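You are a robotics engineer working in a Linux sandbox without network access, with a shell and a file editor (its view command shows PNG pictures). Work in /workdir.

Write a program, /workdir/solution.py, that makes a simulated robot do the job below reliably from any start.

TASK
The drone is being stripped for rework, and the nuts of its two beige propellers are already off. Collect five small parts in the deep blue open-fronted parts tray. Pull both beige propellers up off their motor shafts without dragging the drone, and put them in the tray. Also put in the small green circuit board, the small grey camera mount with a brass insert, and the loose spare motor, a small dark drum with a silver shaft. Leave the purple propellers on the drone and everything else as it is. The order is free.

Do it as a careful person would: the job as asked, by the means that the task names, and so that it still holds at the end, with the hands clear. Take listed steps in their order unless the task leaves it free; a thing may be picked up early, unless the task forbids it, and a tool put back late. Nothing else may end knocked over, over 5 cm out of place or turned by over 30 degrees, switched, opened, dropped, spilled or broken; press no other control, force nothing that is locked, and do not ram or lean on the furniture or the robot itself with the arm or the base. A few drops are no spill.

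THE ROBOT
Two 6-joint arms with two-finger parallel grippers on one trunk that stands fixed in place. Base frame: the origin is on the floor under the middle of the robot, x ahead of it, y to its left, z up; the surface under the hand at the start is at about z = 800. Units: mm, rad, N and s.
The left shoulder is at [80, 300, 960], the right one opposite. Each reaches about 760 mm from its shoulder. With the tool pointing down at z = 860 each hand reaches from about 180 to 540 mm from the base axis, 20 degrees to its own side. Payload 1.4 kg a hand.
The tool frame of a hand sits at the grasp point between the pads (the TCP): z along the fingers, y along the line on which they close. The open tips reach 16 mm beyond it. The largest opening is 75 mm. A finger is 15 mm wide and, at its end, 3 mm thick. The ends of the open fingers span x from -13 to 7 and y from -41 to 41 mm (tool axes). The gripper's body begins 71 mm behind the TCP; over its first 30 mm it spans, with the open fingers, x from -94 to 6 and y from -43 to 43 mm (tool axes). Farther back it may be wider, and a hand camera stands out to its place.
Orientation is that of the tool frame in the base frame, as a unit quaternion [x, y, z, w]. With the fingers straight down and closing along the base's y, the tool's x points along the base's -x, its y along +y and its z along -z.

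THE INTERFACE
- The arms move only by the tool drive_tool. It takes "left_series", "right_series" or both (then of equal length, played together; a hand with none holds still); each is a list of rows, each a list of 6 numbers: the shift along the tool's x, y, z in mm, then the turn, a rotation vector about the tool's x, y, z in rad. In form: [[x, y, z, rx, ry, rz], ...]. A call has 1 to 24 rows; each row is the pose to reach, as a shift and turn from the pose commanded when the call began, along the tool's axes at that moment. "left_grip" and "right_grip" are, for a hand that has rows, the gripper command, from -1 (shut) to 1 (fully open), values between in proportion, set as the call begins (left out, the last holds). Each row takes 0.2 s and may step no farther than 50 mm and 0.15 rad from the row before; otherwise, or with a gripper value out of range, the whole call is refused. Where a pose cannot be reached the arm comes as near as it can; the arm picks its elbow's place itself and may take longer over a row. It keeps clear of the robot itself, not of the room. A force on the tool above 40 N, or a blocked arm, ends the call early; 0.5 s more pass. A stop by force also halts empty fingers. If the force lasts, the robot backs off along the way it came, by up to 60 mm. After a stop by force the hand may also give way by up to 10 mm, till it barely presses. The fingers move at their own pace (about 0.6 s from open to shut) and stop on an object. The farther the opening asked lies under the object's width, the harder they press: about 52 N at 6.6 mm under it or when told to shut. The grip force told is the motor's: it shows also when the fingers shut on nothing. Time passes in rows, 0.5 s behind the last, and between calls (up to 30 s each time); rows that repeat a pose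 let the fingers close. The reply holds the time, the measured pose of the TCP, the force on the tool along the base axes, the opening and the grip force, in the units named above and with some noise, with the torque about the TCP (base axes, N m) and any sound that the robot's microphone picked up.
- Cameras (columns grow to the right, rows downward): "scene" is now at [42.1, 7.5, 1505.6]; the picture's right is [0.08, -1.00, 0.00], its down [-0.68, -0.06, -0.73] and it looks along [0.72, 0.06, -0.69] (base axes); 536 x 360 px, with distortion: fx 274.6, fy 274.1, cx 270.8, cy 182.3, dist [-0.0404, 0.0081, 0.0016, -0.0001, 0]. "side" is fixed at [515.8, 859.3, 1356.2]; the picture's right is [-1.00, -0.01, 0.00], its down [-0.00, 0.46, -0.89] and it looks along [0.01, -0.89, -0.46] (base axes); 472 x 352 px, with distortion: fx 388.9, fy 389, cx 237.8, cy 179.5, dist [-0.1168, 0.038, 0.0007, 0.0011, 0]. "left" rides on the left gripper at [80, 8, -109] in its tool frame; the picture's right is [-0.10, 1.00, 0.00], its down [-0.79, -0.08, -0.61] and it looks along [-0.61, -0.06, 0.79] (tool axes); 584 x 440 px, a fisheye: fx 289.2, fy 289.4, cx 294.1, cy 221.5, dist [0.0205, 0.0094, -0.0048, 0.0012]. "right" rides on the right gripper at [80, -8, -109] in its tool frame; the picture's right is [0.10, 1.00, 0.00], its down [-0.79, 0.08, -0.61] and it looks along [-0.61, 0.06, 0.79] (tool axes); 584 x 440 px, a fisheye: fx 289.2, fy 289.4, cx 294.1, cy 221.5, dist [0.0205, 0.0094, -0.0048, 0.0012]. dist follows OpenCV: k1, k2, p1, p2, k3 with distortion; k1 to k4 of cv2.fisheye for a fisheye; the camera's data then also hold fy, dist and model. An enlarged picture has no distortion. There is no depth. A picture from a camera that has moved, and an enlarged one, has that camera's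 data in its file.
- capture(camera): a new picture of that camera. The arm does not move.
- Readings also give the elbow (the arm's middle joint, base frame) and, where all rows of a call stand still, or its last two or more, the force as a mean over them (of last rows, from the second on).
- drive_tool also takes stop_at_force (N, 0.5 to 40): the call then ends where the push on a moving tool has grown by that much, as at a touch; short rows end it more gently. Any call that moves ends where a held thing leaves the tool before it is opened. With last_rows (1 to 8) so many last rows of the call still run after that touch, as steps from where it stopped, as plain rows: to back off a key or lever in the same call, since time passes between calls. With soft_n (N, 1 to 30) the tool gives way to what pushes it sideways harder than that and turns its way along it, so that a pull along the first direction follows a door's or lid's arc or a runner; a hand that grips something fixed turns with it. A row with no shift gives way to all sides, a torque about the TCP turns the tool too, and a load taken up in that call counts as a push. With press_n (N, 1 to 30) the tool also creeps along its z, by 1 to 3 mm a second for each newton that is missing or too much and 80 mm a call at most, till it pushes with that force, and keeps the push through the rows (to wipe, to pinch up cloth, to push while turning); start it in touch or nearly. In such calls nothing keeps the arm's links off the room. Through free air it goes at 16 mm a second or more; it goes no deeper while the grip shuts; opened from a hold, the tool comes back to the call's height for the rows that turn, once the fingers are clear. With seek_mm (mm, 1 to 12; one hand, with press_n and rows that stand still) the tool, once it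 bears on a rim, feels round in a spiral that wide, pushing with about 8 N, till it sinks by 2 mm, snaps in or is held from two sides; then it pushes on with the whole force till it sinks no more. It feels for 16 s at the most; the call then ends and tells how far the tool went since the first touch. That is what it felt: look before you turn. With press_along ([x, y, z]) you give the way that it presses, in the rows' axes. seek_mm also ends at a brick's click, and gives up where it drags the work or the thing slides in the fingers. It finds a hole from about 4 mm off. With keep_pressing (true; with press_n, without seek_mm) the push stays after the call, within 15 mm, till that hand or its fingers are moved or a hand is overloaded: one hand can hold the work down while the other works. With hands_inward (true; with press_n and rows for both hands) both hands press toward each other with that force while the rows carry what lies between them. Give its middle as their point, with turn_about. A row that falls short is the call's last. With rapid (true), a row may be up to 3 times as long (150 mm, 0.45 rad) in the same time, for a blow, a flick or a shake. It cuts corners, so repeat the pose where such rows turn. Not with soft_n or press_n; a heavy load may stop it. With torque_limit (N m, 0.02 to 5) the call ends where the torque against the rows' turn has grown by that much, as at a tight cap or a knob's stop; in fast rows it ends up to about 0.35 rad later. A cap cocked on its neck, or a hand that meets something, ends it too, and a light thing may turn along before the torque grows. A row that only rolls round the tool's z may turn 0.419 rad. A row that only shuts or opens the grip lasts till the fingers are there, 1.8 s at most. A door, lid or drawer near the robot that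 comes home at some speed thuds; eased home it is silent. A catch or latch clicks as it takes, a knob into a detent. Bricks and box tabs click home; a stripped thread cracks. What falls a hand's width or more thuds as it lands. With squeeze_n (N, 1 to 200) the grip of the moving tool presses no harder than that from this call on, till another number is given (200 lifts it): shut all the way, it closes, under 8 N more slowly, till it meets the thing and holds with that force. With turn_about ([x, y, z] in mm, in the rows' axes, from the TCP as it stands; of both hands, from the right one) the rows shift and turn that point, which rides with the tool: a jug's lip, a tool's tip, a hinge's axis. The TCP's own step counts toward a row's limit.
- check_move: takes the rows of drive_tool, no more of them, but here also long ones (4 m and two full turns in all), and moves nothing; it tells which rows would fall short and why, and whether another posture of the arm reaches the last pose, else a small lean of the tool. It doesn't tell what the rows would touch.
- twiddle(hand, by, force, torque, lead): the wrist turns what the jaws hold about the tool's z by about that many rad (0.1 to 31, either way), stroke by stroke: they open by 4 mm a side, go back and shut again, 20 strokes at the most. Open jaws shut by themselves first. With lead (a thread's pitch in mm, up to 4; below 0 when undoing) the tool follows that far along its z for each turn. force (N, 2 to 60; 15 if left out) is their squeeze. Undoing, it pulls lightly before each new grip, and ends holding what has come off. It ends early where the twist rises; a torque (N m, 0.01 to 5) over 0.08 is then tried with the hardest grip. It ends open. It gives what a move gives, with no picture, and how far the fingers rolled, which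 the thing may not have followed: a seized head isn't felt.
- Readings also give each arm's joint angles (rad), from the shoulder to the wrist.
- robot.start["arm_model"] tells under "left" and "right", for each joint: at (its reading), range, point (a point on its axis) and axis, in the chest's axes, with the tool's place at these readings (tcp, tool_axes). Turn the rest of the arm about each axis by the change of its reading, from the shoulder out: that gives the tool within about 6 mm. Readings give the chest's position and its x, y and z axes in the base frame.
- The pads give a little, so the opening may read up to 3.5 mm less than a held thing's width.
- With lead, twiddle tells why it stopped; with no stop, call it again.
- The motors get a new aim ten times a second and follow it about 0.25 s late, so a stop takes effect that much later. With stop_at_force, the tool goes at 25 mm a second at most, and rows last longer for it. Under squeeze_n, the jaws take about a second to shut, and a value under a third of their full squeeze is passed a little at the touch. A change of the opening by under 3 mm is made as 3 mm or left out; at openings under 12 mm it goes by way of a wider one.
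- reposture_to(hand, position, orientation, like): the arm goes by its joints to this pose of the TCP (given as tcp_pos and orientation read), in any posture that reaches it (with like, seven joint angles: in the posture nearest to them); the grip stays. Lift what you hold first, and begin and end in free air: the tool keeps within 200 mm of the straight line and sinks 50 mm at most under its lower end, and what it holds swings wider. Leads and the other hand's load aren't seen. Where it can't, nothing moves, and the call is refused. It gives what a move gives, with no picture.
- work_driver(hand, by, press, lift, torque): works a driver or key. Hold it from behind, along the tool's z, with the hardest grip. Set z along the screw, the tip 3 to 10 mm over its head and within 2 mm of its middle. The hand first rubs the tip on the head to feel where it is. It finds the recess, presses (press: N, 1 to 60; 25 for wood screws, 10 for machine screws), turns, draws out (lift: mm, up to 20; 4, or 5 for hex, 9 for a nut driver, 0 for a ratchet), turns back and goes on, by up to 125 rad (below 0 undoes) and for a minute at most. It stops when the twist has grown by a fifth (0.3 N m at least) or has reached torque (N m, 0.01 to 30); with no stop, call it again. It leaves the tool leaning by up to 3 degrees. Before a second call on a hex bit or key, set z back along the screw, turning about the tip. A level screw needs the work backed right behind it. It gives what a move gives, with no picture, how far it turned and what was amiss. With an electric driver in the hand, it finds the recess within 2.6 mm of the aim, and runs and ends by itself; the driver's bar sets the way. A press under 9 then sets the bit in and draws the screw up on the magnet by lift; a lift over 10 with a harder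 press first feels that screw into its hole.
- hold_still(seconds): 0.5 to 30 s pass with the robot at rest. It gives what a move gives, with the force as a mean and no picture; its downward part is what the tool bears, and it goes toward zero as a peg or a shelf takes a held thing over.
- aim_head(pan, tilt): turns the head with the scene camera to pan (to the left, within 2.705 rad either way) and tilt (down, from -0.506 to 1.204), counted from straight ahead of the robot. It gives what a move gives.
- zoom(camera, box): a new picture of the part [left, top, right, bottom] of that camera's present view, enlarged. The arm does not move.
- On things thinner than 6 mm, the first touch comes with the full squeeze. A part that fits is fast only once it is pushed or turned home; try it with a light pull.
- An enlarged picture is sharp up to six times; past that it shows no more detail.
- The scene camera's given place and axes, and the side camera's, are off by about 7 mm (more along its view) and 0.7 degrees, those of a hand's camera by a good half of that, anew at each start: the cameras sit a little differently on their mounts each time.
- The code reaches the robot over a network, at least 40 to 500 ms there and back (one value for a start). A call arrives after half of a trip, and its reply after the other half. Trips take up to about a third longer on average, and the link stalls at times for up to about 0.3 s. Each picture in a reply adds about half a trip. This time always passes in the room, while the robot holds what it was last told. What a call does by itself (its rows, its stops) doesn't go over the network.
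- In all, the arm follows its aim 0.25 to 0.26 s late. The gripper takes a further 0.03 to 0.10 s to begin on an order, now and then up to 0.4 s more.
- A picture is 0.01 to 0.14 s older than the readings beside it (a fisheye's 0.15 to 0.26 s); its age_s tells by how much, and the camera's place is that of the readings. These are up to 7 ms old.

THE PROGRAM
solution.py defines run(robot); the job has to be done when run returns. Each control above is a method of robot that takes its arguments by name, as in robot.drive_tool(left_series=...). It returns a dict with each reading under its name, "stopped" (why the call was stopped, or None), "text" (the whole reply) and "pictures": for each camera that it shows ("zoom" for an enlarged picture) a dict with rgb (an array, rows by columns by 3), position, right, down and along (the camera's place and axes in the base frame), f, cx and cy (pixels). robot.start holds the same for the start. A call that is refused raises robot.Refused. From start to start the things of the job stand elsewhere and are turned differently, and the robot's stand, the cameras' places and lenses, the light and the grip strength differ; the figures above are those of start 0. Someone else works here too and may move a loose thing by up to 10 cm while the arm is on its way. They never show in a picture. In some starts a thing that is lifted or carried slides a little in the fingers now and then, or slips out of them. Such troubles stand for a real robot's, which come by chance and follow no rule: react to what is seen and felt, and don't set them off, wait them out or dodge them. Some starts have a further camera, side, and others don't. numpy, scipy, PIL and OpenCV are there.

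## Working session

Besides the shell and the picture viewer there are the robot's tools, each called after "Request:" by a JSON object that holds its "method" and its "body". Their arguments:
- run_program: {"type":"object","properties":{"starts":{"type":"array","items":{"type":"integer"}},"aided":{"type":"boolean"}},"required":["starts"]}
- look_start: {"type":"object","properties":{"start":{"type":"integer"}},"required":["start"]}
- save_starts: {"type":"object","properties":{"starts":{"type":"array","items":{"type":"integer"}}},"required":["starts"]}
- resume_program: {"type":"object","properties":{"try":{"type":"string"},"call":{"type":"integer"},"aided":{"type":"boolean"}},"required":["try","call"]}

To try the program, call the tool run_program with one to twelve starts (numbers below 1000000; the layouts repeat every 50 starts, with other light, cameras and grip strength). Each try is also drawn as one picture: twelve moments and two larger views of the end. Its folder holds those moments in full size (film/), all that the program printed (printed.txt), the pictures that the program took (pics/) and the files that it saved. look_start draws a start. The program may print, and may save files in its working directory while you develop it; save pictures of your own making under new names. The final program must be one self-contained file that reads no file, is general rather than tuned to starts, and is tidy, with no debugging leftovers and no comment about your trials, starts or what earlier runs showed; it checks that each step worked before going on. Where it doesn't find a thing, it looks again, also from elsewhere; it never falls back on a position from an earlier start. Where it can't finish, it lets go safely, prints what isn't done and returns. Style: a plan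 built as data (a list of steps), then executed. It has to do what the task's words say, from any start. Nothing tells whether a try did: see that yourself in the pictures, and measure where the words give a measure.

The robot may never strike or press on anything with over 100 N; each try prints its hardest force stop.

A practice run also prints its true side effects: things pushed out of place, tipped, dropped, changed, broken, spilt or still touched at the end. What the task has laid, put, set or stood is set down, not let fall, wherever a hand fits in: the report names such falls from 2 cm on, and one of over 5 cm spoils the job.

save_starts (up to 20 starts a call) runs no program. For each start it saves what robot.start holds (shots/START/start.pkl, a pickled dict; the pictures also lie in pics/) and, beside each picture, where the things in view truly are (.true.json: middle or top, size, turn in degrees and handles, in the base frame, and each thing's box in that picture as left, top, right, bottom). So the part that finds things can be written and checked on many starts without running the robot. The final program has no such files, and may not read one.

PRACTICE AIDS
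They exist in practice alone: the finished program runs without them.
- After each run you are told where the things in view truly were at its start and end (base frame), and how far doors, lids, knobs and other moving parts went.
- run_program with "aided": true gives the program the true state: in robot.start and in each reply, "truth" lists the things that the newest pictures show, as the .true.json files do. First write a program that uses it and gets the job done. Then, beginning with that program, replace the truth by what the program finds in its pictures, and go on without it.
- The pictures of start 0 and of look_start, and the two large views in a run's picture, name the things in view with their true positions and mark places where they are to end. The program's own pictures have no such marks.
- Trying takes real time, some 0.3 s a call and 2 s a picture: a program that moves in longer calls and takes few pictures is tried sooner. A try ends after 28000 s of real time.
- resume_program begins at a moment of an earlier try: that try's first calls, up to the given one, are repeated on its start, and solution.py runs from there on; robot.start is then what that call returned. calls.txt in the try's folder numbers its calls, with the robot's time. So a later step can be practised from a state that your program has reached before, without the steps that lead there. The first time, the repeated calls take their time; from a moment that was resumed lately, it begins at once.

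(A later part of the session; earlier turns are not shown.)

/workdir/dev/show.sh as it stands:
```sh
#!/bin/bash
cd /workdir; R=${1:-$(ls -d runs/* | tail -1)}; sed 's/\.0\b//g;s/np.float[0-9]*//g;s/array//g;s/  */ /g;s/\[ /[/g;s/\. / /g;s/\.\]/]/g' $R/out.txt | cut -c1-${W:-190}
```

```bash
cd /workdir && cat src/70_skills.py src/80_plan.py
```

```text
# ---------------------------------------------------------------- handling parts

def stays(thing, seen):
    """Take in a new sighting; tells whether it is close to the one before."""
    close = np.linalg.norm(seen.p - thing.p) < 10 and abs(seen.yaw - thing.yaw) < rad(10)
    thing.p, thing.yaw = seen.p, seen.yaw
    return close


def approach(job, arm, thing):
    """Bring the open hand close over a loose thing, following it if it is moved; gives the grip."""
    for _ in range(4):
        grip = top_grip(arm, thing, job.room(arm, thing))
        if not grip:
            raise Trouble(f"the {arm.side} hand has no way to the {thing.kind}")
        hold = thing.pose.inverse() @ grip.pose
        dbg("grip", thing.kind, arm.side, "lean", round(np.degrees(np.arccos(-grip.pose.R[2, 2]))), grip.width, grip.opening, round(grip.score))  # dev
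        job.travel(arm, reachable(arm, grip.pose.shifted(HOVER * UP)), grip.opening)
        if stays(thing, job.look_for(arm, thing)):
            pose = thing.pose @ hold
            arm.glide(column(arm, pose, [65, 42]))
            if stays(thing, job.look_for(arm, thing)):
                return replace(grip, pose=thing.pose @ hold)
            arm.glide(column(arm, pose, [HOVER]))
    raise Trouble(f"the {thing.kind} does not stay put")


def grasp(job, arm, thing, grip):
    """Lower the open hand round a loose thing and shut it."""
    part, pose = PARTS[thing.kind], grip.pose
    for _ in range(3):
        arm.glide(column(arm, pose, [26, 14]), 8.0)
        arm.lean_on(pose, 7)
        dbg("lean", pose.local(arm.pose().p))  # dev
        arm.relax()
        miss = pose.local(arm.pose().p)
        dbg("down", miss, T(arm, thing.kind))  # dev
        if np.hypot(miss[0], miss[1] / 2) < part.aim_tolerance:
            break
    else:
        arm.mishaps.append(pose)
        raise Trouble(f"the fingers do not come down round the {thing.kind}")
    width = arm.grip(0, part.squeeze, 8)
    dbg("shut", width, pose.local(arm.pose().p), T(arm, thing.kind))  # dev
    if abs(width - grip.width) > part.width_tolerance:
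        arm.grip(grip.opening)
        arm.mishaps.append(pose)
        raise Trouble(f"the fingers missed the {thing.kind}")
    job.loose = [other for other in job.loose if other is not thing]
    job.held[arm.side] = Held(thing.kind, pose.inverse() @ thing.pose, width)
    job.slipped.pop(thing.kind, None)


def tray_spot(job, held):
    place = tray_place(job.left, held, job.tray, job.heap, job.room(job.left))
    if not place:
        raise Trouble("no room for the hand in the tray")
    return place


def put_in_tray(job, place):
    """Carry what the left hand holds up to the tray, see that the tray is still there, and set it down inside."""
    arm, held, pose = job.left, job.held["left"], job.tray.pose @ place
    above = TRAY_HEIGHT + 30
    way = job.way(arm, reachable(arm, pose.shifted(above * UP)))
    outside = list(itertools.takewhile(
        lambda read: read.p[2] < BENCH + 60 or not job.in_tray(arm.as_true(read).carry(held.pose.p), 30), way[:-1]))
    dbg("tray", place.p, "tilt", np.degrees(np.arccos(min(1, (place.R @ held.level)[2]))).round(), "rows", len(outside), len(way), "t", arm.reply["clock"])  # dev
    arm.drive(outside)
    job.check_held(arm)
    if job.tray_moved() and job.tray_doubts < 2:
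        job.tray_doubts += 1
        raise Trouble("the tray does not seem to be where it was")
    job.tray_doubts = 0
    arm.glide(way[len(outside):] + way[-1:] + (column(arm, pose, [130, 98, 66, 36]) or []), 38.0)
    dbg("in", pose.twist_to(arm.pose()) * [1, 1, 1, 57, 57, 57], arm.opening(), "t", arm.reply["clock"], T(arm, held.kind))  # dev
    arm.glide(column(arm, pose, [20, 10]))
    arm.lean_on(pose, 3)
    dbg("placed", pose.twist_to(arm.pose()) * [1, 1, 1, 57, 57, 57], arm.opening(), T(arm, held.kind))  # dev
    job.check_held(arm)
    arm.grip(held.width + RELEASE)
    del job.held["left"]
    job.heap.add(held.laid(place))
    job.placed[held.kind] += 1
    arm.glide(column(arm, pose, [25, 50, 85, 120, above]))
    dbg("out", T(arm, held.kind))  # dev
    job.look(arm)


def clear_spots(job, arm, radius):
    """Bare places on the bench, for a part of this radius, that the left hand reaches; the best first."""
    spots = level_grid(*WORK_AREA, BENCH, 10.0).reshape(-1, 3)
    reach, own_reach = (np.linalg.norm((spots - one.root)[:, :2], axis=1) for one in (job.left, arm))
    ahead = job.drone.pose.local(spots)[:, 0]
    things = Room([outline_box(thing) for thing in job.loose] + [box(job.tray, (-118, 118), (-75, 75), BENCH + TRAY_HEIGHT)])
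    spare = things.gaps(as_balls(spots)) - radius
    fit = (spare > 15) & (ahead > BENCH_EDGE + 15 + radius) & (ahead < -100 - radius) & (reach > 280) & (reach < 580) & (own_reach < 680)
    score = np.minimum(spare, 75) - np.maximum(reach - 480, 0) - 0.3 * abs(ahead + 230)
    return [spot.p for spot in distinct([Thing("spot", spots[i], score=score[i]) for i in np.flatnonzero(fit)], 28)[:40]]


def set_down(job, arm):
    """Lay what a hand holds on a clear part of the bench, so that the left hand can take it from above."""
    held = job.held[arm.side]
    job.park(arm.partner)
    spots = clear_spots(job, arm, np.linalg.norm(PARTS[held.kind].shape[:, :2], axis=1).max())
    still_things = Room(job.room(arm).boxes)
    poses = bench_places(arm, held, spots, job.room(arm))
    pose = next((pose for pose in poses if top_grip(job.left, held.laid(pose), still_things)), None)
    if not pose:
        raise Trouble(f"no room on the bench for the {held.kind}")
    dbg("set down at", pose.p, "pitch", np.degrees(np.arcsin(-pose.R[2, 2])).round(), "tilt", np.degrees(np.arccos(min(1, (pose.R @ held.level)[2]))).round())  # dev
    job.travel(arm, arm.as_read(pose.shifted(60 * UP)))
    job.look(arm)
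    arm.glide(column(arm, pose, [35]))
    arm.glide(column(arm, pose, [18, 8]))
    arm.lean_on(pose, 0)
    dbg("laid", pose.twist_to(arm.pose()) * [1, 1, 1, 57, 57, 57], arm.opening(), T(arm, held.kind))  # dev
    arm.grip(held.width + 12)
    del job.held[arm.side]
    back = pose.shifted(-32 * pose.R[:, 2])
    arm.glide([arm.as_read(back)], 6.0, touching=True)
    dbg("back", T(arm, held.kind))  # dev
    arm.glide(column(arm, back, [50]))


def on_bench(job, kind):
    return max((thing for thing in job.loose if thing.kind == kind), key=lambda thing: thing.score, default=None)


def collect(job, kind):
    """Get one more part of this kind into the tray, which only the left hand reaches."""
    left = job.left
    for side, held in list(job.held.items()):
        if side == "right" or held.by_blade or held.kind != kind:
            set_down(job, getattr(job, side))
            job.survey()
    if "left" in job.held:
        return put_in_tray(job, tray_spot(job, job.held["left"]))
    if kind == "propeller" and job.stowed(kind) + len(job.mounted) >= WANTED[kind]:
        raise Trouble("no propeller is off the drone")
    if not on_bench(job, kind):
        search(job, kind)
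    thing = on_bench(job, kind)
    if not thing and kind in job.slipped and job.in_tray(job.slipped.pop(kind), 40):
        job.placed[kind] += 1
    elif not thing:
        raise Trouble(f"the {kind} is not to be seen")
    elif top_grip(left, thing, job.room(left, thing)):
        job.park(job.right)
        grip = approach(job, left, thing)
        place = tray_spot(job, Held(kind, grip.pose.inverse() @ thing.pose, grip.width))
        grasp(job, left, thing, grip)
        put_in_tray(job, place)
    else:
        job.park(left)
        grasp(job, job.right, thing, approach(job, job.right, thing))


# ---------------------------------------------------------------- pulling a propeller

def drone_poses(job):
    """Each hand's pose on its propeller's blade or its bare motor, and its hold on the blade. The left one chooses first."""
    poses, holds, drone = {}, {}, Room(drone_boxes(job.drone))
    for arm in job.arms:
        propeller = job.mounted.get(arm.side)
        room = job.room(arm, propeller, drone=False)
        if poses:
            room.balls = np.vstack([whole_arm(job.left, read, BLADE_OPENING) for read in column(job.left, poses[job.left], [0, 60]) or []]
                                   + [room.balls])
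        if propeller:
            poses[arm], holds[arm] = blade_grip(arm, propeller, room, drone) or (None, None)
        else:
            poses[arm] = press_pose(arm, np.r_[job.seat(arm.side)[:2], BELL_LEVEL], room, drone)
        if not poses[arm]:
            raise Trouble(f"the {arm.side} hand has no way to the drone")
    return poses, holds


@contextlib.contextmanager
def blade_taken(job, arm, pose):
    """Grip the mounted propeller on this arm's side by a blade; afterwards let go, unless it has come off."""
    propeller = job.mounted[arm.side]  # dev
    dbg("blade", arm.side, pose.p - propeller.p, "pitch", np.degrees(np.arcsin(-pose.R[2, 2])).round(), "x", pose.R[:, 0], "gap", round(job.room(arm, propeller, False).clearance(arm, arm.as_read(pose), 20)))  # dev
    back = pose.shifted(-BLADE_APPROACH * pose.R[:, 2])
    job.travel(arm, reachable(arm, back.shifted(80 * UP)), BLADE_OPENING)
    job.look(arm)
    arm.glide(column(arm, back, [45, 20]))
    job.look(arm)
    if arm.settle(back) > 4.5:
        arm.mishaps.append(pose)
        raise Trouble(f"something keeps the {arm.side} hand from the blade")
    try:
        arm.glide([arm.as_read(pose)], 4.0, touching=True)
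        dbg("at", pose.twist_to(arm.pose()) * [1, 1, 1, 57, 57, 57], T(arm, "propeller"), T(arm, "drone"))  # dev
        width = arm.grip(0, 60, 7) if np.linalg.norm(arm.pose().p - pose.p) < 7 else 0
        dbg("shut", width, pose.twist_to(arm.pose()) * [1, 1, 1, 57, 57, 57], T(arm, "propeller"), T(arm, "drone"))  # dev
        if not EMPTY < width < 5:
            arm.mishaps.append(pose)
            raise Trouble(f"the {arm.side} fingers missed the blade")
        yield
    finally:
        if arm.side not in job.held:
            arm.glide([arm.read_pose().shifted(min(0, pose.p[2] - arm.pose().p[2]) * UP)], 4.0, touching=True)
            dbg("eased", pose.twist_to(arm.pose()) * [1, 1, 1, 57, 57, 57], T(arm, "propeller"), T(arm, "drone"))  # dev
            arm.grip(BLADE_OPENING)
            clear = back.shifted(-6 * pose.R[:, 2])
            arm.glide([arm.as_read(back), arm.as_read(clear.shifted(6 * UP))], 5.0, touching=True)
            arm.glide(column(arm, clear, [35, 80]))
            dbg("released", T(arm, "propeller"), T(arm, "drone"))  # dev


@contextlib.contextmanager
def blade_held(job, arm, pose):
    """Hold the drone down by a blade of the propeller on this arm's side."""
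    with blade_taken(job, arm, pose):
        arm.push_by(-16 * UP)
        yield


@contextlib.contextmanager
def motor_pressed(job, arm, pose):
    """Hold the drone down with shut fingertips on the bare motor on this arm's side."""
    job.travel(arm, reachable(arm, pose.shifted(80 * UP)), 0)
    job.look(arm)
    arm.glide(column(arm, pose, [55, 35]))
    job.look(arm)
    arm.glide(column(arm, pose, [22]))
    try:
        arm.lean_on(pose, 3)
        height = arm.pose().p[2] - pose.p[2]
        arm.lean_on(pose, 13 - height)
        dbg("pressed", round(height, 1), pose.twist_to(arm.pose()) * [1, 1, 1, 57, 57, 57], pose.R[:, 0], pose.R[:, 2])  # dev
        if arm.pose().p[2] - pose.p[2] < -10:
            raise Trouble(f"the {arm.side} fingers missed the bare motor")
        yield
    finally:
        arm.glide([arm.read_pose().shifted(8 * UP)], 4.0, touching=True)
        arm.glide(column(arm, pose, [35, 80]))
        dbg("released", T(arm, "drone"))  # dev


def tug(arm, aims):
    """Move the aim of a hand that grips a blade to the first of these read poses that is within reach."""
    reads = (reachable(arm, arm.as_true(aim), rad(2), -0.04) for aim in aims)
    arm.drive(arm.commanded.line_to(next(filter(None, reads), arm.commanded), 2.5, 0.05))
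    if arm.opening() < EMPTY:
        raise Trouble("the blade slipped from the fingers")


def work_off(job, arm):
    """Pull the gripped propeller till it pops or tilts freely, then draw it straight up its shaft.

    The hand rolls outward as it pulls, which keeps that side of the drone down.
    """
    start, aim = arm.pose(), arm.commanded
    for count in range(1, 17):
        if arm.popped or arm.pose().p[2] > start.p[2] + 12:
            break
        roll = -arm.sign * rad(1.5) * min(count, 10) * heading(job.drone.yaw)
        tug(arm, [aim.nudged(np.r_[0, 0, 4 * count, share * roll]) for share in np.linspace(1, 0, 11)])
        asked, turned = aim.twist_to(arm.commanded)[3:], start.twist_to(arm.pose())[3:]
        arm.popped |= bool(np.linalg.norm(asked) > rad(5) and turned @ asked > 0.8 * asked @ asked)
        dbg("lift", round(turned @ asked / (asked @ asked + 1e-9), 2), start.twist_to(arm.pose()) * [1, 1, 1, 57, 57, 57], arm.opening(), T(arm, "propeller"), T(arm, "drone"))  # dev
    tug(arm, [Pose(arm.commanded.p, aim.R), aim])
    dbg("level", start.twist_to(arm.pose()) * [1, 1, 1, 57, 57, 57], arm.opening(), T(arm, "propeller"), T(arm, "drone"))  # dev
    for _ in range(12 if arm.popped else 0):
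        back = 0.3 * arm.pose().twist_to(start)
        tug(arm, [arm.commanded.nudged(np.r_[back[:2], 5, share * back[3:]]) for share in (1, 0)])
        dbg("draw", start.twist_to(arm.pose()) * [1, 1, 1, 57, 57, 57], arm.opening(), T(arm, "propeller"), T(arm, "drone"))  # dev
        if arm.pose().p[2] > start.p[2] + 28:
            return
    raise Trouble(f"the {arm.side} propeller does not come off")


def pull(job, side):
    """Pull a propeller up off its shaft while the other hand holds the drone down."""
    arm, other = getattr(job, side), getattr(job, side).partner
    for busy in list(job.held):
        set_down(job, getattr(job, busy))
    job.survey()
    if side not in job.mounted:
        raise Trouble(f"the {side} propeller is not to be seen")
    poses, holds = drone_poses(job)
    pose = poses[arm]
    with (blade_held if other.side in job.mounted else motor_pressed)(job, other, poses[other]):
        dbg("holding", other.reply[other.side + "_force"], T(other, "drone"))  # dev
        with blade_taken(job, arm, pose):
            work_off(job, arm)
            del job.mounted[side]
            job.held[side] = Held("propeller", holds[arm].inverse(), arm.opening(), by_blade=True)
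            arm.glide(column(arm, pose, [60]))
            if other.side in job.mounted:
                job.travel(arm, reachable(arm, pose.shifted([-10, 45 * arm.sign, 70])))
    job.check_held(arm)


# ---------------------------------------------------------------- the plan

PATIENCE = 1500.0


@dataclass
class Step:
    name: str
    act: object
    done: object
    vital: bool = False


def make_plan(job):
    def stow(name, kind, count=1):
        return Step(f"put {name} in the tray", lambda: collect(job, kind), lambda: job.stowed(kind) >= count)

    def take_off(side):
        return Step(f"pull the {side} beige propeller off", lambda: pull(job, side),
                    lambda: getattr(job, side).popped and side not in job.mounted)

    return [
        Step("find the tray and the drone", lambda: get_bearings(job), lambda: job.map is not None, vital=True),
        stow("the spare motor", "motor"),
        stow("the camera mount", "mount"),
        stow("the circuit board", "board"),
        take_off("right"),
        stow("the first propeller", "propeller", 1),
        take_off("left"),
        stow("the second propeller", "propeller", 2),
    ]


def carry_out(job, step, tries=5):
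    """Act till the step is done; after any trouble get clear and look again."""
    for _ in range(tries):
        if step.done() or job.left.reply["clock"] > PATIENCE:
            break
        dbg("STEP", step.name, job.left.reply["clock"])  # dev
        checkpoint(job)  # dev
        try:
            step.act()
        except Trouble as trouble:
            print(f"{step.name}: {trouble}")
            dbg("TROUBLE", trouble)  # dev
            with contextlib.suppress(Trouble):
                recover(job)
    return step.done()


def finish(job):
    """Lay down whatever is still held, and get both hands clear."""
    for arm in job.arms:
        with contextlib.suppress(Trouble):
            if arm.side in job.held:
                set_down(job, arm)
        with contextlib.suppress(Trouble):
            job.rise(arm)
            job.park(arm)


def run(robot):
    job = Job(robot)
    job = resumed(job)  # dev
    plan = make_plan(job)
    for _ in range(3):
        for step in plan:
            if not carry_out(job, step) and step.vital:
                break
        with contextlib.suppress(Trouble):
            recover(job)
        if all(step.done() for step in plan):
            break
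    finish(job)
    undone = [step.name for step in plan if not step.done()]
    print("Not done: " + "; ".join(undone) if undone else "All five parts are in the tray.")
```

```bash
cd /workdir && cat src/30_see.py src/40_room.py
```

```text
# ---------------------------------------------------------------- finding things

BLADE_LENGTH, BLADE_PITCH, HUB_HEIGHT = 65.0, rad(22), 7.0
MOUNTED_LEVEL, BELL_LEVEL, MOTOR_SPACING = BENCH + 42.0, BENCH + 38.0, 181.0
BENCH_EDGE = -375.0
DRUM_RADIUS, DRUM_HEIGHT = 14.0, 19.0
TRAY_LENGTH, TRAY_WIDTH, TRAY_HEIGHT, TRAY_FRONT, TRAY_FLOOR = 235.0, 146.0, 125.0, 64.0, 4.0
THIRDS = np.arange(3) * 2 * np.pi / 3
RING = np.array([heading(a) for a in rad(np.arange(0, 360, 10))])


@dataclass
class Thing:
    """Something seen. Its x axis runs along its long side, or along a blade; p is on what it rests on."""
    kind: str
    p: np.ndarray
    yaw: float = 0.0
    score: float = 0.0

    @property
    def pose(self):
        return Pose(self.p, turn(self.yaw * UP))


def around(point, radius):
    return (point[0] - radius, point[0] + radius), (point[1] - radius, point[1] + radius)


def peaks(score, least, apart):
    """Local maxima of a score picture, the best first."""
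    tops = np.argwhere((score >= cv2.dilate(score, np.ones((apart, apart)))) & (score > least))
    return sorted(map(tuple, tops), key=lambda at: -score[at])


def disc(radius):
    return cv2.getStructuringElement(cv2.MORPH_ELLIPSE, (2 * radius + 1, 2 * radius + 1))


def outlines(mask):
    return cv2.findContours(mask.astype(np.uint8), cv2.RETR_EXTERNAL, cv2.CHAIN_APPROX_NONE)[0]


def without_holes(mask):
    return cv2.drawContours(mask.astype(np.uint8), outlines(mask), -1, 1, cv2.FILLED)


def rectangles(mask, seen, grid, least_area):
    """Middle, heading of the long side, both sides' lengths and the filled share of each blob wholly in sight."""
    cell = grid[1, 0, 0] - grid[0, 0, 0]
    hidden = cv2.dilate(np.pad(~seen[1:-1, 1:-1], 1, constant_values=True).astype(np.uint8), disc(1)) > 0
    for contour in outlines(mask):
        columns, rows = contour[:, 0].T
        area = cv2.contourArea(contour) * cell ** 2
        if area > least_area and not hidden[rows, columns].any():
            middle, sides, angle = cv2.minAreaRect(grid[rows, columns, :2].astype(np.float32))
            yield (np.r_[middle, BENCH], rad(angle + 90 * (sides[0] < sides[1])),
                   np.sort(sides)[::-1] + cell, area / np.prod(sides))


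def find_boards(view, area):
    grid = level_grid(*area, BENCH + 1.5, 0.8)
    rgb, seen = view.sample(view.rgb, grid)
    r, g, b = np.moveaxis(blur(rgb, 0.7), -1, 0)
    green = (g > 1.15 * r + 4) & (g > 1.1 * b + 3)
    mask = cv2.morphologyEx((green & seen).astype(np.uint8), cv2.MORPH_CLOSE, disc(6))
    return [Thing("board", middle, yaw, filled - abs(sides - 36).sum() / 20)
            for middle, yaw, sides, filled in rectangles(mask, seen, grid, 700) if abs(sides - 36).max() < 7]


def find_mounts(view, area):
    """Pale grey plates of the mount's size; one that shows a brass insert scores higher."""
    grid = level_grid(*area, BENCH + 2.5, 0.8)
    rgb, seen = view.sample(view.rgb, grid)
    rgb = blur(rgb, 0.7)
    pale = np.log(rgb.min(-1) + 10)
    brass = (rgb[..., 0] > 1.35 * rgb[..., 2] + 10) & (rgb[..., 1] > 1.12 * rgb[..., 2] + 5)
    grey = seen & ((rgb.min(-1) > 0.7 * rgb.max(-1)) | brass)
    found = []
    for level in np.log([140, 110, 85, 65, 50]):
        mask = cv2.morphologyEx((grey & ((pale > level) | brass)).astype(np.uint8), cv2.MORPH_OPEN, disc(3))
        plate = cv2.morphologyEx(without_holes(cv2.morphologyEx(mask, cv2.MORPH_CLOSE, disc(3))), cv2.MORPH_OPEN, disc(10))
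        for middle, yaw, sides, filled in rectangles(plate, seen, grid, 900):
            if 41 < sides[0] < 55 and 29 < sides[1] < 42 and filled > 0.78:
                i, j = np.round((middle - grid[0, 0])[:2] / 0.8).astype(int)
                insert = brass[max(i - 34, 0):i + 35, max(j - 34, 0):j + 35].sum()
                found.append(Thing("mount", middle, yaw, filled - abs(sides - [44.5, 32.5]).sum() / 15 + (6 < insert < 260)))
    return distinct(found, 20)


def distinct(things, apart):
    kept = []
    for thing in sorted(things, key=lambda t: -t.score):
        if all(np.linalg.norm(thing.p - other.p) > apart for other in kept):
            kept.append(thing)
    return kept


def find_motors(view, area, level=BENCH + DRUM_HEIGHT):
    """Upright motors: a round spoked top at that level over a dark drum, with a bright shaft."""
    grid = level_grid(*area, level, 1.0)
    light, red = np.log(view.rgb.mean(-1) + 10), np.log(view.rgb[..., 0] + 10.0)
    flat, seen = view.sample(light, grid)
    inner, outer = (np.pad(disc(r), 18 - r).astype(np.float32) for r in (13, 18))
    rough = cv2.filter2D(flat, -1, inner / inner.sum() - (outer - inner) / (outer - inner).sum())
    rough[cv2.erode(seen.astype(np.uint8), disc(16)) == 0] = 0
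    shifts, found = level_grid((-6, 6.1), (-6, 6.1), 0, 0.5).reshape(-1, 1, 3), []
    for at in peaks(rough, 0.2, 15)[:60]:
        rim, outside = (view.sample(light, grid[at] + shifts + radius * RING)[0] for radius in (13.0, 15.3))
        edge = np.clip(rim - outside, -0.3, 0.9).mean(1)
        top = grid[at] + shifts[edge.argmax(), 0]
        facing = RING[RING @ unit((view.pose.p - top) * [1, 1, 0]) > 0.55]
        drum = np.median(view.sample(red, top + DRUM_RADIUS * facing - UP * np.arange(5.0, 13)[:, None, None])[0])
        dark = min(drum, np.median(outside[edge.argmax()]))
        spokes = view.sample(light, top + RING * np.arange(6.0, 11)[:, None, None])[0]
        colour = view.sample(view.rgb, top + RING * np.arange(6.0, 14)[:, None, None])[0].mean((0, 1))
        shaft = view.sample(light, top + 1.5 * RING[::6] + UP * np.arange(7.0, 13)[:, None, None])[0].max(1).mean()
        score = min(edge.max() / 0.45, (spokes.mean() - dark) / 0.5, spokes.std() / 0.27, (shaft - dark) / 0.8)
        if score > 0.7 and colour.min() > 0.72 * colour.max():
            found.append(Thing("motor", top - UP * DRUM_HEIGHT, 0.0, score))
    return distinct(found, 20)


def paleness(view):
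    return np.log(view.rgb[..., :2].min(-1) + 25.0)


def fit_propeller(view, centre, yaw):
    """Refine a propeller's hub and heading from the middle lines of its blades; or None."""
    pale, across, radii = paleness(view), np.arange(-13, 13.1, 0.5), np.arange(24.0, 57, 2)
    for _ in range(3):
        rows, misses = [], []
        for angle in yaw + THIRDS:
            along, side = heading(angle), heading(angle + np.pi / 2)
            strip, _ = view.sample(pale, centre + radii[:, None, None] * along + across[None, :, None] * side)
            for radius, line in zip(radii, strip):
                top = 18 + line[18:-18].argmax()
                floors = np.percentile(line[:top], 15), np.percentile(line[top:], 15)
                low, high = (np.flatnonzero(line < (line[top] + floor) / 2) for floor in floors)
                if line[top] - max(floors) > 0.12 and (low < top).any() and (high > top).any():
                    rows.append([side[0], side[1], radius])
                    misses.append((across[low[low < top].max()] + across[high[high > top].min()]) / 2)
        if len(rows) < 25:
            return None
        rows, misses = np.array(rows), np.array(misses)
        fit = least_squares(lambda s: np.r_[rows @ s - misses, 0.2 * s[:2]], np.zeros(3), loss="soft_l1", f_scale=0.5)
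        centre, yaw = centre + [fit.x[0], fit.x[1], 0], yaw + fit.x[2]
    return (centre, yaw) if (abs(fit.fun[:-2]) < 1.5).sum() >= 28 else None


def find_propellers(view, area, level=BENCH + HUB_HEIGHT / 2):
    """Beige three-bladed propellers lying flat at that level."""
    cell = 1.5
    grid = level_grid(*area, level, cell)
    pale, _ = view.sample(paleness(view), grid)
    offsets = level_grid((-60, 61), (-60, 61), 0, cell)
    angles = rad(np.arange(0, 360, 5))
    blades = []
    for angle in angles:
        along, across = offsets @ heading(angle), offsets @ heading(angle + np.pi / 2)
        strips = [((along > 22) & (along < 58) & (abs(across - at) < 2.2)).astype(np.float32) for at in (0, -13, 13)]
        middle, left, right = (cv2.filter2D(pale, -1, strip / strip.sum()) for strip in strips)
        blades.append(middle - np.maximum(left, right))
    scores = np.reshape(blades, (3, -1) + pale.shape).min(0)
    best, found = scores.max(0), []
    for at in peaks(best, 0.15, 21)[:12]:
        fit = fit_propeller(view, grid[at], angles[scores[:, at[0], at[1]].argmax()])
        if fit is not None:
            lines = fit[0] + np.array([heading(fit[1] + a) for a in THIRDS])[:, None] * np.arange(14.0, 40, 2)[:, None]
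            r, g, b = np.median(view.sample(view.rgb, lines)[0], axis=1).T
            if ((0.82 * r < g) & (g < 1.3 * r) & (b < 1.25 * g)).all():
                found.append(Thing("propeller", fit[0] - UP * HUB_HEIGHT / 2, fit[1], best[at]))
    return distinct(found, 25)


def tray_faces():
    """The tray's floor and walls; its x axis points to the low front."""
    x, y = TRAY_LENGTH / 2, TRAY_WIDTH / 2
    walls = (((x, y), (-x, y), TRAY_HEIGHT), ((x, -y), (-x, -y), TRAY_HEIGHT), ((-x, y), (-x, -y), TRAY_HEIGHT),
             ((x, y), (x, -y), TRAY_FRONT), ((x, y), (x, y - 11), TRAY_HEIGHT), ((x, -y), (x, 11 - y), TRAY_HEIGHT))
    return np.array([[(x, y, 0), (-x, y, 0), (-x, -y, 0), (x, -y, 0)]] +
                    [[(*a, 0), (*b, 0), (*b, top), (*a, top)] for a, b, top in walls], float)


def tray_outline(view, tray):
    """1 where the tray shows in a picture without distortion, or with little."""
    drawn = np.zeros((2 * view.height, 2 * view.width), np.uint8)
    for face in view.pixels(tray.pose.carry(tray_faces())):
        cv2.fillConvexPoly(drawn, np.round((np.clip(face, -2e3, 4e3) * 2 + 0.5) * 16).astype(np.int32), 255, shift=4)
    return cv2.resize(drawn, (view.width, view.height), interpolation=cv2.INTER_AREA) / np.float32(255)


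def fit_tray(view, blue, start):
    """Move a tray about till its outline best covers the blue; the score is the share of pixels that agree."""
    def tray_at(x):
        return Thing("tray", np.array([x[0], x[1], BENCH]), x[2] / 100)

    first = np.r_[start.p[:2], start.yaw * 100]
    fit = minimize(lambda x: abs(tray_outline(view, tray_at(x)) - blue).sum() / (blue.sum() + 1), first, method="Nelder-Mead",
                   options=dict(initial_simplex=np.vstack([first, first + 10 * np.eye(3)]), xatol=0.2, fatol=1e-3))
    return replace(tray_at(fit.x), score=1 - fit.fun)


def find_tray(view):
    """The tray, from its deep blue in a picture that shows all of it; or None."""
    view = view.reduced(450)
    blue = cv2.morphologyEx(tray_colour(view.rgb), cv2.MORPH_OPEN, disc(1))
    contours = outlines(blue)
    if not contours:
        return None
    blue = cv2.drawContours(np.zeros_like(blue), [max(contours, key=cv2.contourArea)], -1, 1, cv2.FILLED)
    middle = view.on_level(np.argwhere(blue).mean(0)[::-1], BENCH + TRAY_HEIGHT / 2) - UP * TRAY_HEIGHT / 2
    starts = sorted((Thing("tray", middle, yaw) for yaw in rad(np.arange(0, 180, 15))),
                    key=lambda tray: abs(tray_outline(view, tray) - blue).sum())[:2]
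    tray = max((fit_tray(view, blue, replace(start, yaw=start.yaw + half)) for start in starts for half in (0, np.pi)),
               key=lambda tray: tray.score)
    return tray if tray.score > 0.85 else None


# ---------------------------------------------------------------- keeping clear of things

FOREARM_EDGES = np.array([(x - 60.0, y, z, 22.0) for x in (-26, 26) for y in (-26, 26) for z in range(0, 220, 24)])


def spaced(low, high, gap=14.0):
    return np.linspace(low, high, int(np.ceil((high - low) / gap)) + 1)


@functools.lru_cache(maxsize=None)
def hand_shape(opening, sign):
    """Balls (x, y, z, radius) in the tool's frame: the fingers' ends, and the rest of the hand."""
    sections = ((16, -5, 2), (8, -13, 3.5), (0, -20, 5), (-12, -31, 7.5),
                (-28, -45, 14), (-42, -62, 20), (-55, -97, 28), (-71, -97, 32))
    fingers = np.array([(x, side * (opening / 2 + out), z, 0.0) for z, back, thick in sections for side in (-1, 1)
                        for x in spaced(back, 7) for out in (0, thick)])
    body = [(x, y, z, 0) for z in (-75, -95) for x in spaced(-97, 7) for y in spaced(-45, 45) if abs(y) == 45 or x in (-97, 7)]
    body += [(-85, y, -102, 12) for y in (-10, 10)] + [(-44, 0, z, 30) for z in (-115, -145)]
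    body += [(x, 0.1 * sign * x, -122, 9) for x in range(-6, 80, 12)] + [(85, 8 * sign, -117, 19)]
    ends = fingers[:, 2] > -20
    return fingers[ends], np.vstack([fingers[~ends], body])


def as_balls(points):
    return np.c_[points, np.zeros(len(points))]


def carried(pose, balls):
    return np.c_[pose.carry(balls[:, :3]), balls[:, 3]]


def gap_between(balls, others):
    """For each ball, the gap to the nearest of the others."""
    return (cdist(balls[:, :3], others[:, :3]) - others[:, 3]).min(1) - balls[:, 3]


def arm_shape(arm, read):
    """Balls round the square forearm and the wrist."""
    q = arm.joints(read) + arm.errors[:6]
    _, points, axes = arm.links(q)
    forearm = Pose(points[2], turn(q[0] * UP) @ turn([0, q[1] + q[2], 0]))
    wrist = np.c_[[points[3], points[4], points[4] - 60 * axes[4]], [40.0, 37.0, 37.0]]
    return np.vstack([carried(forearm, FOREARM_EDGES), wrist]) + np.r_[arm.errors[6:9], 0]


def whole_arm(arm, read, opening):
    """Balls that the other arm keeps clear of."""
    hand = np.vstack(hand_shape(round(opening), arm.sign))
    return np.vstack([carried(arm.as_true(read), hand[::-2]), arm_shape(arm, read)]) + [0, 0, 0, 8]


def box(frame, x_range, y_range, top):
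    """An upright box, given along a thing's axes."""
    middle = frame.pose.carry([np.mean(x_range), np.mean(y_range), 0])
    return [middle[0], middle[1], frame.yaw, np.ptp(x_range) / 2, np.ptp(y_range) / 2, top]


def tray_boxes(tray):
    x, y, rim = TRAY_LENGTH / 2, TRAY_WIDTH / 2, BENCH + TRAY_HEIGHT
    sides = [box(tray, along, np.multiply(across, side), rim) for side in (-1, 1)
             for along, across in (((-x, x), (y - 3, y + 2)), ((x - 5, x), (y - 11, y)))]
    return sides + [box(tray, (-x, 20 - x), (-y, y), rim), box(tray, (x - 10, x), (-y, y), BENCH + TRAY_FRONT + 3)]


def drone_boxes(drone):
    """The drone, its mat and the cluttered back of the bench; the origin is midway between the front motors."""
    motors = [box(drone, (-14, 14), (y - 14, y + 14), BENCH + 54) for y in (-MOTOR_SPACING / 2, MOTOR_SPACING / 2)]
    return motors + [box(drone, x, y, BENCH + top) for x, y, top in (
        ((-90, 400), (-900, 900), 12), ((-28, 200), (-115, 115), 26), ((-15, 200), (-20, 20), 60),
        ((10, 200), (-25, 25), 102), ((70, 210), (-160, 160), 58), ((-10, 400), (240, 900), 85),
        ((-90, 400), (440, 900), 50), ((-90, 400), (-900, -320), 85))]


class Room:
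    """Upright boxes, and the balls of the other arm, that an arm keeps clear of."""

    def __init__(self, boxes=(), balls=None, trunk=True):
        self.boxes = np.array([[0, 0, 0, 185, 420, BENCH + 100]] * trunk + list(boxes), float)
        self.balls = balls

    def gaps(self, balls):
        x, y, yaw, half_x, half_y, top = self.boxes.T[:, :, None]
        dx, dy = balls[:, 0] - x, balls[:, 1] - y
        out = np.array([abs(dx * np.cos(yaw) + dy * np.sin(yaw)) - half_x,
                        abs(dy * np.cos(yaw) - dx * np.sin(yaw)) - half_y, balls[:, 2] - top])
        gaps = (np.linalg.norm(np.maximum(out, 0), axis=0) + np.minimum(out.max(0), 0)).min(0)
        if self.balls is not None:
            return np.minimum(gaps - balls[:, 3], gap_between(balls, self.balls))
        return gaps - balls[:, 3]

    def in_sight(self, eye, points):
        lines = points + (eye - points) * np.linspace(0.1, 1, 50)[:, None, None]
        return self.gaps(as_balls(lines.reshape(-1, 3))).min() > 2

    def clearance(self, arm, read, opening, load=None):
        """Room round the whole arm. Only the fingers' ends and the load may touch the bench."""
        pose = arm.as_true(read)
        ends, rest = hand_shape(round(opening), arm.sign)
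        low = carried(pose, ends if load is None else np.vstack([ends, load]))
        high = np.vstack([carried(pose, rest), arm_shape(arm, read)])
        return min(self.gaps(np.vstack([low, high])).min(), (high[:, 2] - high[:, 3]).min() - BENCH)


def reachable(arm, pose, most=rad(30), slack=0.0):
    """The read pose for this pose, leaned outward as little as brings it within reach; or None."""
    axis = np.cross(unit((pose.p - arm.root) * [1, 1, 0]), UP)
    read = arm.as_read(pose)
    for lean in np.arange(0, most + 1e-6, rad(1.5)):
        leaned = read.nudged(np.r_[0, 0, 0, axis * lean])
        if arm.slack(leaned) > slack:
            return leaned
    return None


def free_way(arm, start, goal, room, opening, load=None):
    """Read poses from one read pose to another, arched over whatever is in the way; or None."""
    first, last = np.clip(arm.joints(start), JOINT_LOW, JOINT_HIGH), arm.joints(goal)
    ends = hand_shape(round(opening), arm.sign)[0]
    low = ends if load is None else np.vstack([ends, load])

    def clearance(read):
        return min(room.clearance(arm, read, opening, load), arm.as_true(read).carry(low[:, :3])[:, 2].min() - BENCH)

    t = np.linspace(0, 1, 41)
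    wanted = np.minimum(30, np.minimum(clearance(start) - 4 + 80 * t, clearance(goal) - 4 + 80 * (1 - t)))
    best, least = None, 15.0
    for arch, wait in itertools.product((0, 0.1, 0.2, 0.32, 0.45, 0.6), (0, 0.2)):
        progress = np.clip((t - wait) / (1 - 2 * wait), 0, 1)
        path = first + (last - first) * progress[:, None]
        path[:, 1] -= arch * np.minimum(1, 5 * np.minimum(t, 1 - t))
        reads = [arm.links(q)[0] for q in path]
        lack = (wanted - list(map(clearance, reads)))[1:].max()
        if lack < least:
            best, least = reads, lack
        if lack <= 0:
            break
    return best and thinned(start, best)
```

```bash
cd /workdir && for s in 71 73 74; do echo == $s; dev/show.sh runs/031_start$s | grep -v "^glide\|^fix" | head -22; done; ls runs/031_start71
```

```text
== 71
[0] STEP find the tray and the drone 0
[3] camera [77.7 7.8 -112 ]
[6] camera [80.8 -9.2 -106.9]
[18] seat 2 [0 0 7.5 -0.3 0.3 0 ]
[18] survey [473.1 404.2 800 ] 344 0.98 ('mount', ([515.6, 9.8, 800 ]), 148, 1.87) ('motor', ([420., 145., 800]), 0, 1.39) ('board', ([346.1, 201 , 800 ]), 2, 0.63) ('propeller', ([699.6, 73
[18] STEP put the spare motor in the tray 11.6
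[18] grip motor left lean 0 28 58 32
[20] fix left [-0.8 5.9 -0.3 1.5 1.4 -4.8] 278
[20] seen motor (([0., 1., 0]), 0, 1.17)
[21] glide left 4 False [-0.6 0.4 -0.2] [0 1.1 -2.7 1.1 -1.2 -8.5] [0 0 0 0 0 0]
[22] fix left [-0.3 -0.5 0.3 0.2 -0 -0.2] 311
[22] seen motor (([-0.5, 0 , 0 ]), 0, 1.69)
[23] glide left 5 False [-0.4 -0.1 -0.4] [2.4 2.4 -5.2 4.7 4.5 0.8] [0 0.3 -0.8 0.3 -0.4 -2.6]
[24] glide left 6 True [0.5 -0.3 6.2] [1.3 10.7 9 -17 2.7 1.7] [0.7 1 -2.4 1.7 1 -2.3]
[24] lean [-0.6 -0.3 0.8]
[25] down [-0.5 -0.5 -0.1] T[424, 144, 802, 3, 0]
[26] shut 26.7 [-1 -0.8 -0.1] T[424, 143, 802, 3, 0]
[26] tray [56 0 21.7] tilt 12 rows 9 14 t 55.5
[28] blue beside 0
[29] STOPPED stopped in row 6 (left hand): the held thing left the tool; the commanded pose is now the measured one
[29] TEXT heard: thud
[29] TEXT stopped in row 6 (left hand): the held thing left the tool; the commanded pose is now the measured one
== 73
[0] STEP find the tray and the drone 0
[3] camera [73 8.2 -101.1]
[6] camera [79 -9.9 -109.9]
[18] seat 2 [0 0 2.8 -0.4 -0 0 ]
[18] survey [504.7 255.8 800 ] 280 0.97 ('mount', ([522.1, -112.8, 800 ]), 81, 1.85) ('motor', ([482 , 56.5, 800 ]), 0, 1.77) ('board', ([535.5, 68.9, 800 ]), 5, 0.58) ('propeller', ([695.2,
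[18] STEP put the spare motor in the tray 11
[18] grip motor left lean 7 28 58 28
[20] fix left [-12.6 -17.3 0.2 -3.3 -4.7 0.9] 309
[20] seen motor (([1 , 0.5, 0 ]), 0, 1.78)
[21] glide left 5 False [-0 -0.8 -0.4] [1.2 5.4 -11.8 10.3 0.5 4.3] [0 0 0 0 0 0]
[22] fix left [-2 -0.5 0.3 -0 0.1 -0.2] 297
[22] seen motor (([-1 , 0.5, 0 ]), 0, 1.48)
[23] glide left 4 False [-0.2 -1.9 0.1] [2.9 -19.8 38.8 -24.4 -1.4 2.8] [0.4 1.6 -3.6 3.1 0.2 1.3]
[24] glide left 6 True [-11.3 4 6.6] [2.8 82 -140.7 36.6 -0.6 1.8] [1.3 -4.3 8.1 -4.2 -0.3 2.1]
[24] lean [12 1.1 -0.5]
[25] down [11.2 -0.3 -0.7] T[492, 66, 802, -148, 0]
[26] glide left 6 False [-1.2 0.5 0.2] [-0 8.9 -16.6 6.1 -0.2 1.8] [1.3 -4.3 8.1 -4.2 -0.3 2.1]
[27] glide left 6 True [-8.3 3.9 6.8] [1 67.1 -109.4 26 1.3 -0.1] [1.2 -1.7 3.1 -2.4 -0.3 2.7]
[27] lean [9 1.8 -0.5]
[28] down [4.9 1.1 -0.6] T[492, 66, 802, -148, 0]
[29] shut 25.3 [4.8 1.1 -0.9] T[493, 69, 802, -149, 0]
[29] tray [80 0 22.7] tilt 7 rows 12 22 t 56.4
== 74
[0] STEP find the tray and the drone 0
[3] camera [77.7 8.6 -110.6]
[6] camera [80.3 -6.8 -102.2]
[18] seat 2 [0 0 -11.6 -0.4 0.3 0 ]
[18] survey [497.3 344.9 800 ] 248 0.97 ('mount', ([557.1, -130.8, 800 ]), 12, 1.86) ('motor', ([601.5, 27.5, 800 ]), 0, 1.59) ('board', ([484.5, -124.5, 800 ]), 129, 0.44) ('propeller', ([7
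[18] STEP put the spare motor in the tray 10.9
[18] grip motor left lean 42 28 58 10
[20] fix left [4.6 13.6 -0 -0.7 0.5 0.1] 391
[20] seen motor (([-0.5, 0.5, 0 ]), 0, 1.79)
[21] glide left 5 False [0.7 0.2 0.1] [-2.3 -0 0.4 1.6 -5.8 -2.3] [0 0 0 0 0 0]
[22] fix left [1.3 1 -0.4 0.1 -0 0.2] 368
[22] seen motor (([-2., 0., 0]), 0, 1.51)
[23] glide left 5 False [-0.3 0.4 -1.5] [-0.1 -0.9 -4 4 0.3 -0.9] [-0.7 -0 0.1 0.5 -1.7 -0.7]
[24] glide left 5 True [0.3 1.6 6.9] [-1.8 12.2 4.3 -16.4 2.4 -1.4] [-0.7 -0.3 -1.1 1.7 -1.7 -1 ]
[24] lean [-0.1 1.6 0.3]
[25] down [-0.7 2.4 -0.1] T[598, 16, 802, -12, 0]
[26] shut 26.7 [-1.2 2.1 0.1] T[598, 17, 802, -12, 0]
[26] tray [48 0 22.4] tilt 6 rows 10 15 t 48.6
[28] blue beside 5
[29] STOPPED stopped in row 11 (left hand): the held thing left the tool; the commanded pose is now the measured one
[29] TEXT stopped in row 11 (left hand): the held thing left the tool; the commanded pose is now the measured one
[29] TROUBLE stopped in row 11 (left hand): the held thing left the tool; the commanded pose is now the measured one
calls.txt
ck_130.pkl
ck_165.pkl
ck_18.pkl
ck_203.pkl
ck_40.pkl
ck_51.pkl
ck_68.pkl
ck_84.pkl
film
film.png
log.pkl
out.txt
pics
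printed.txt
solution.py
```

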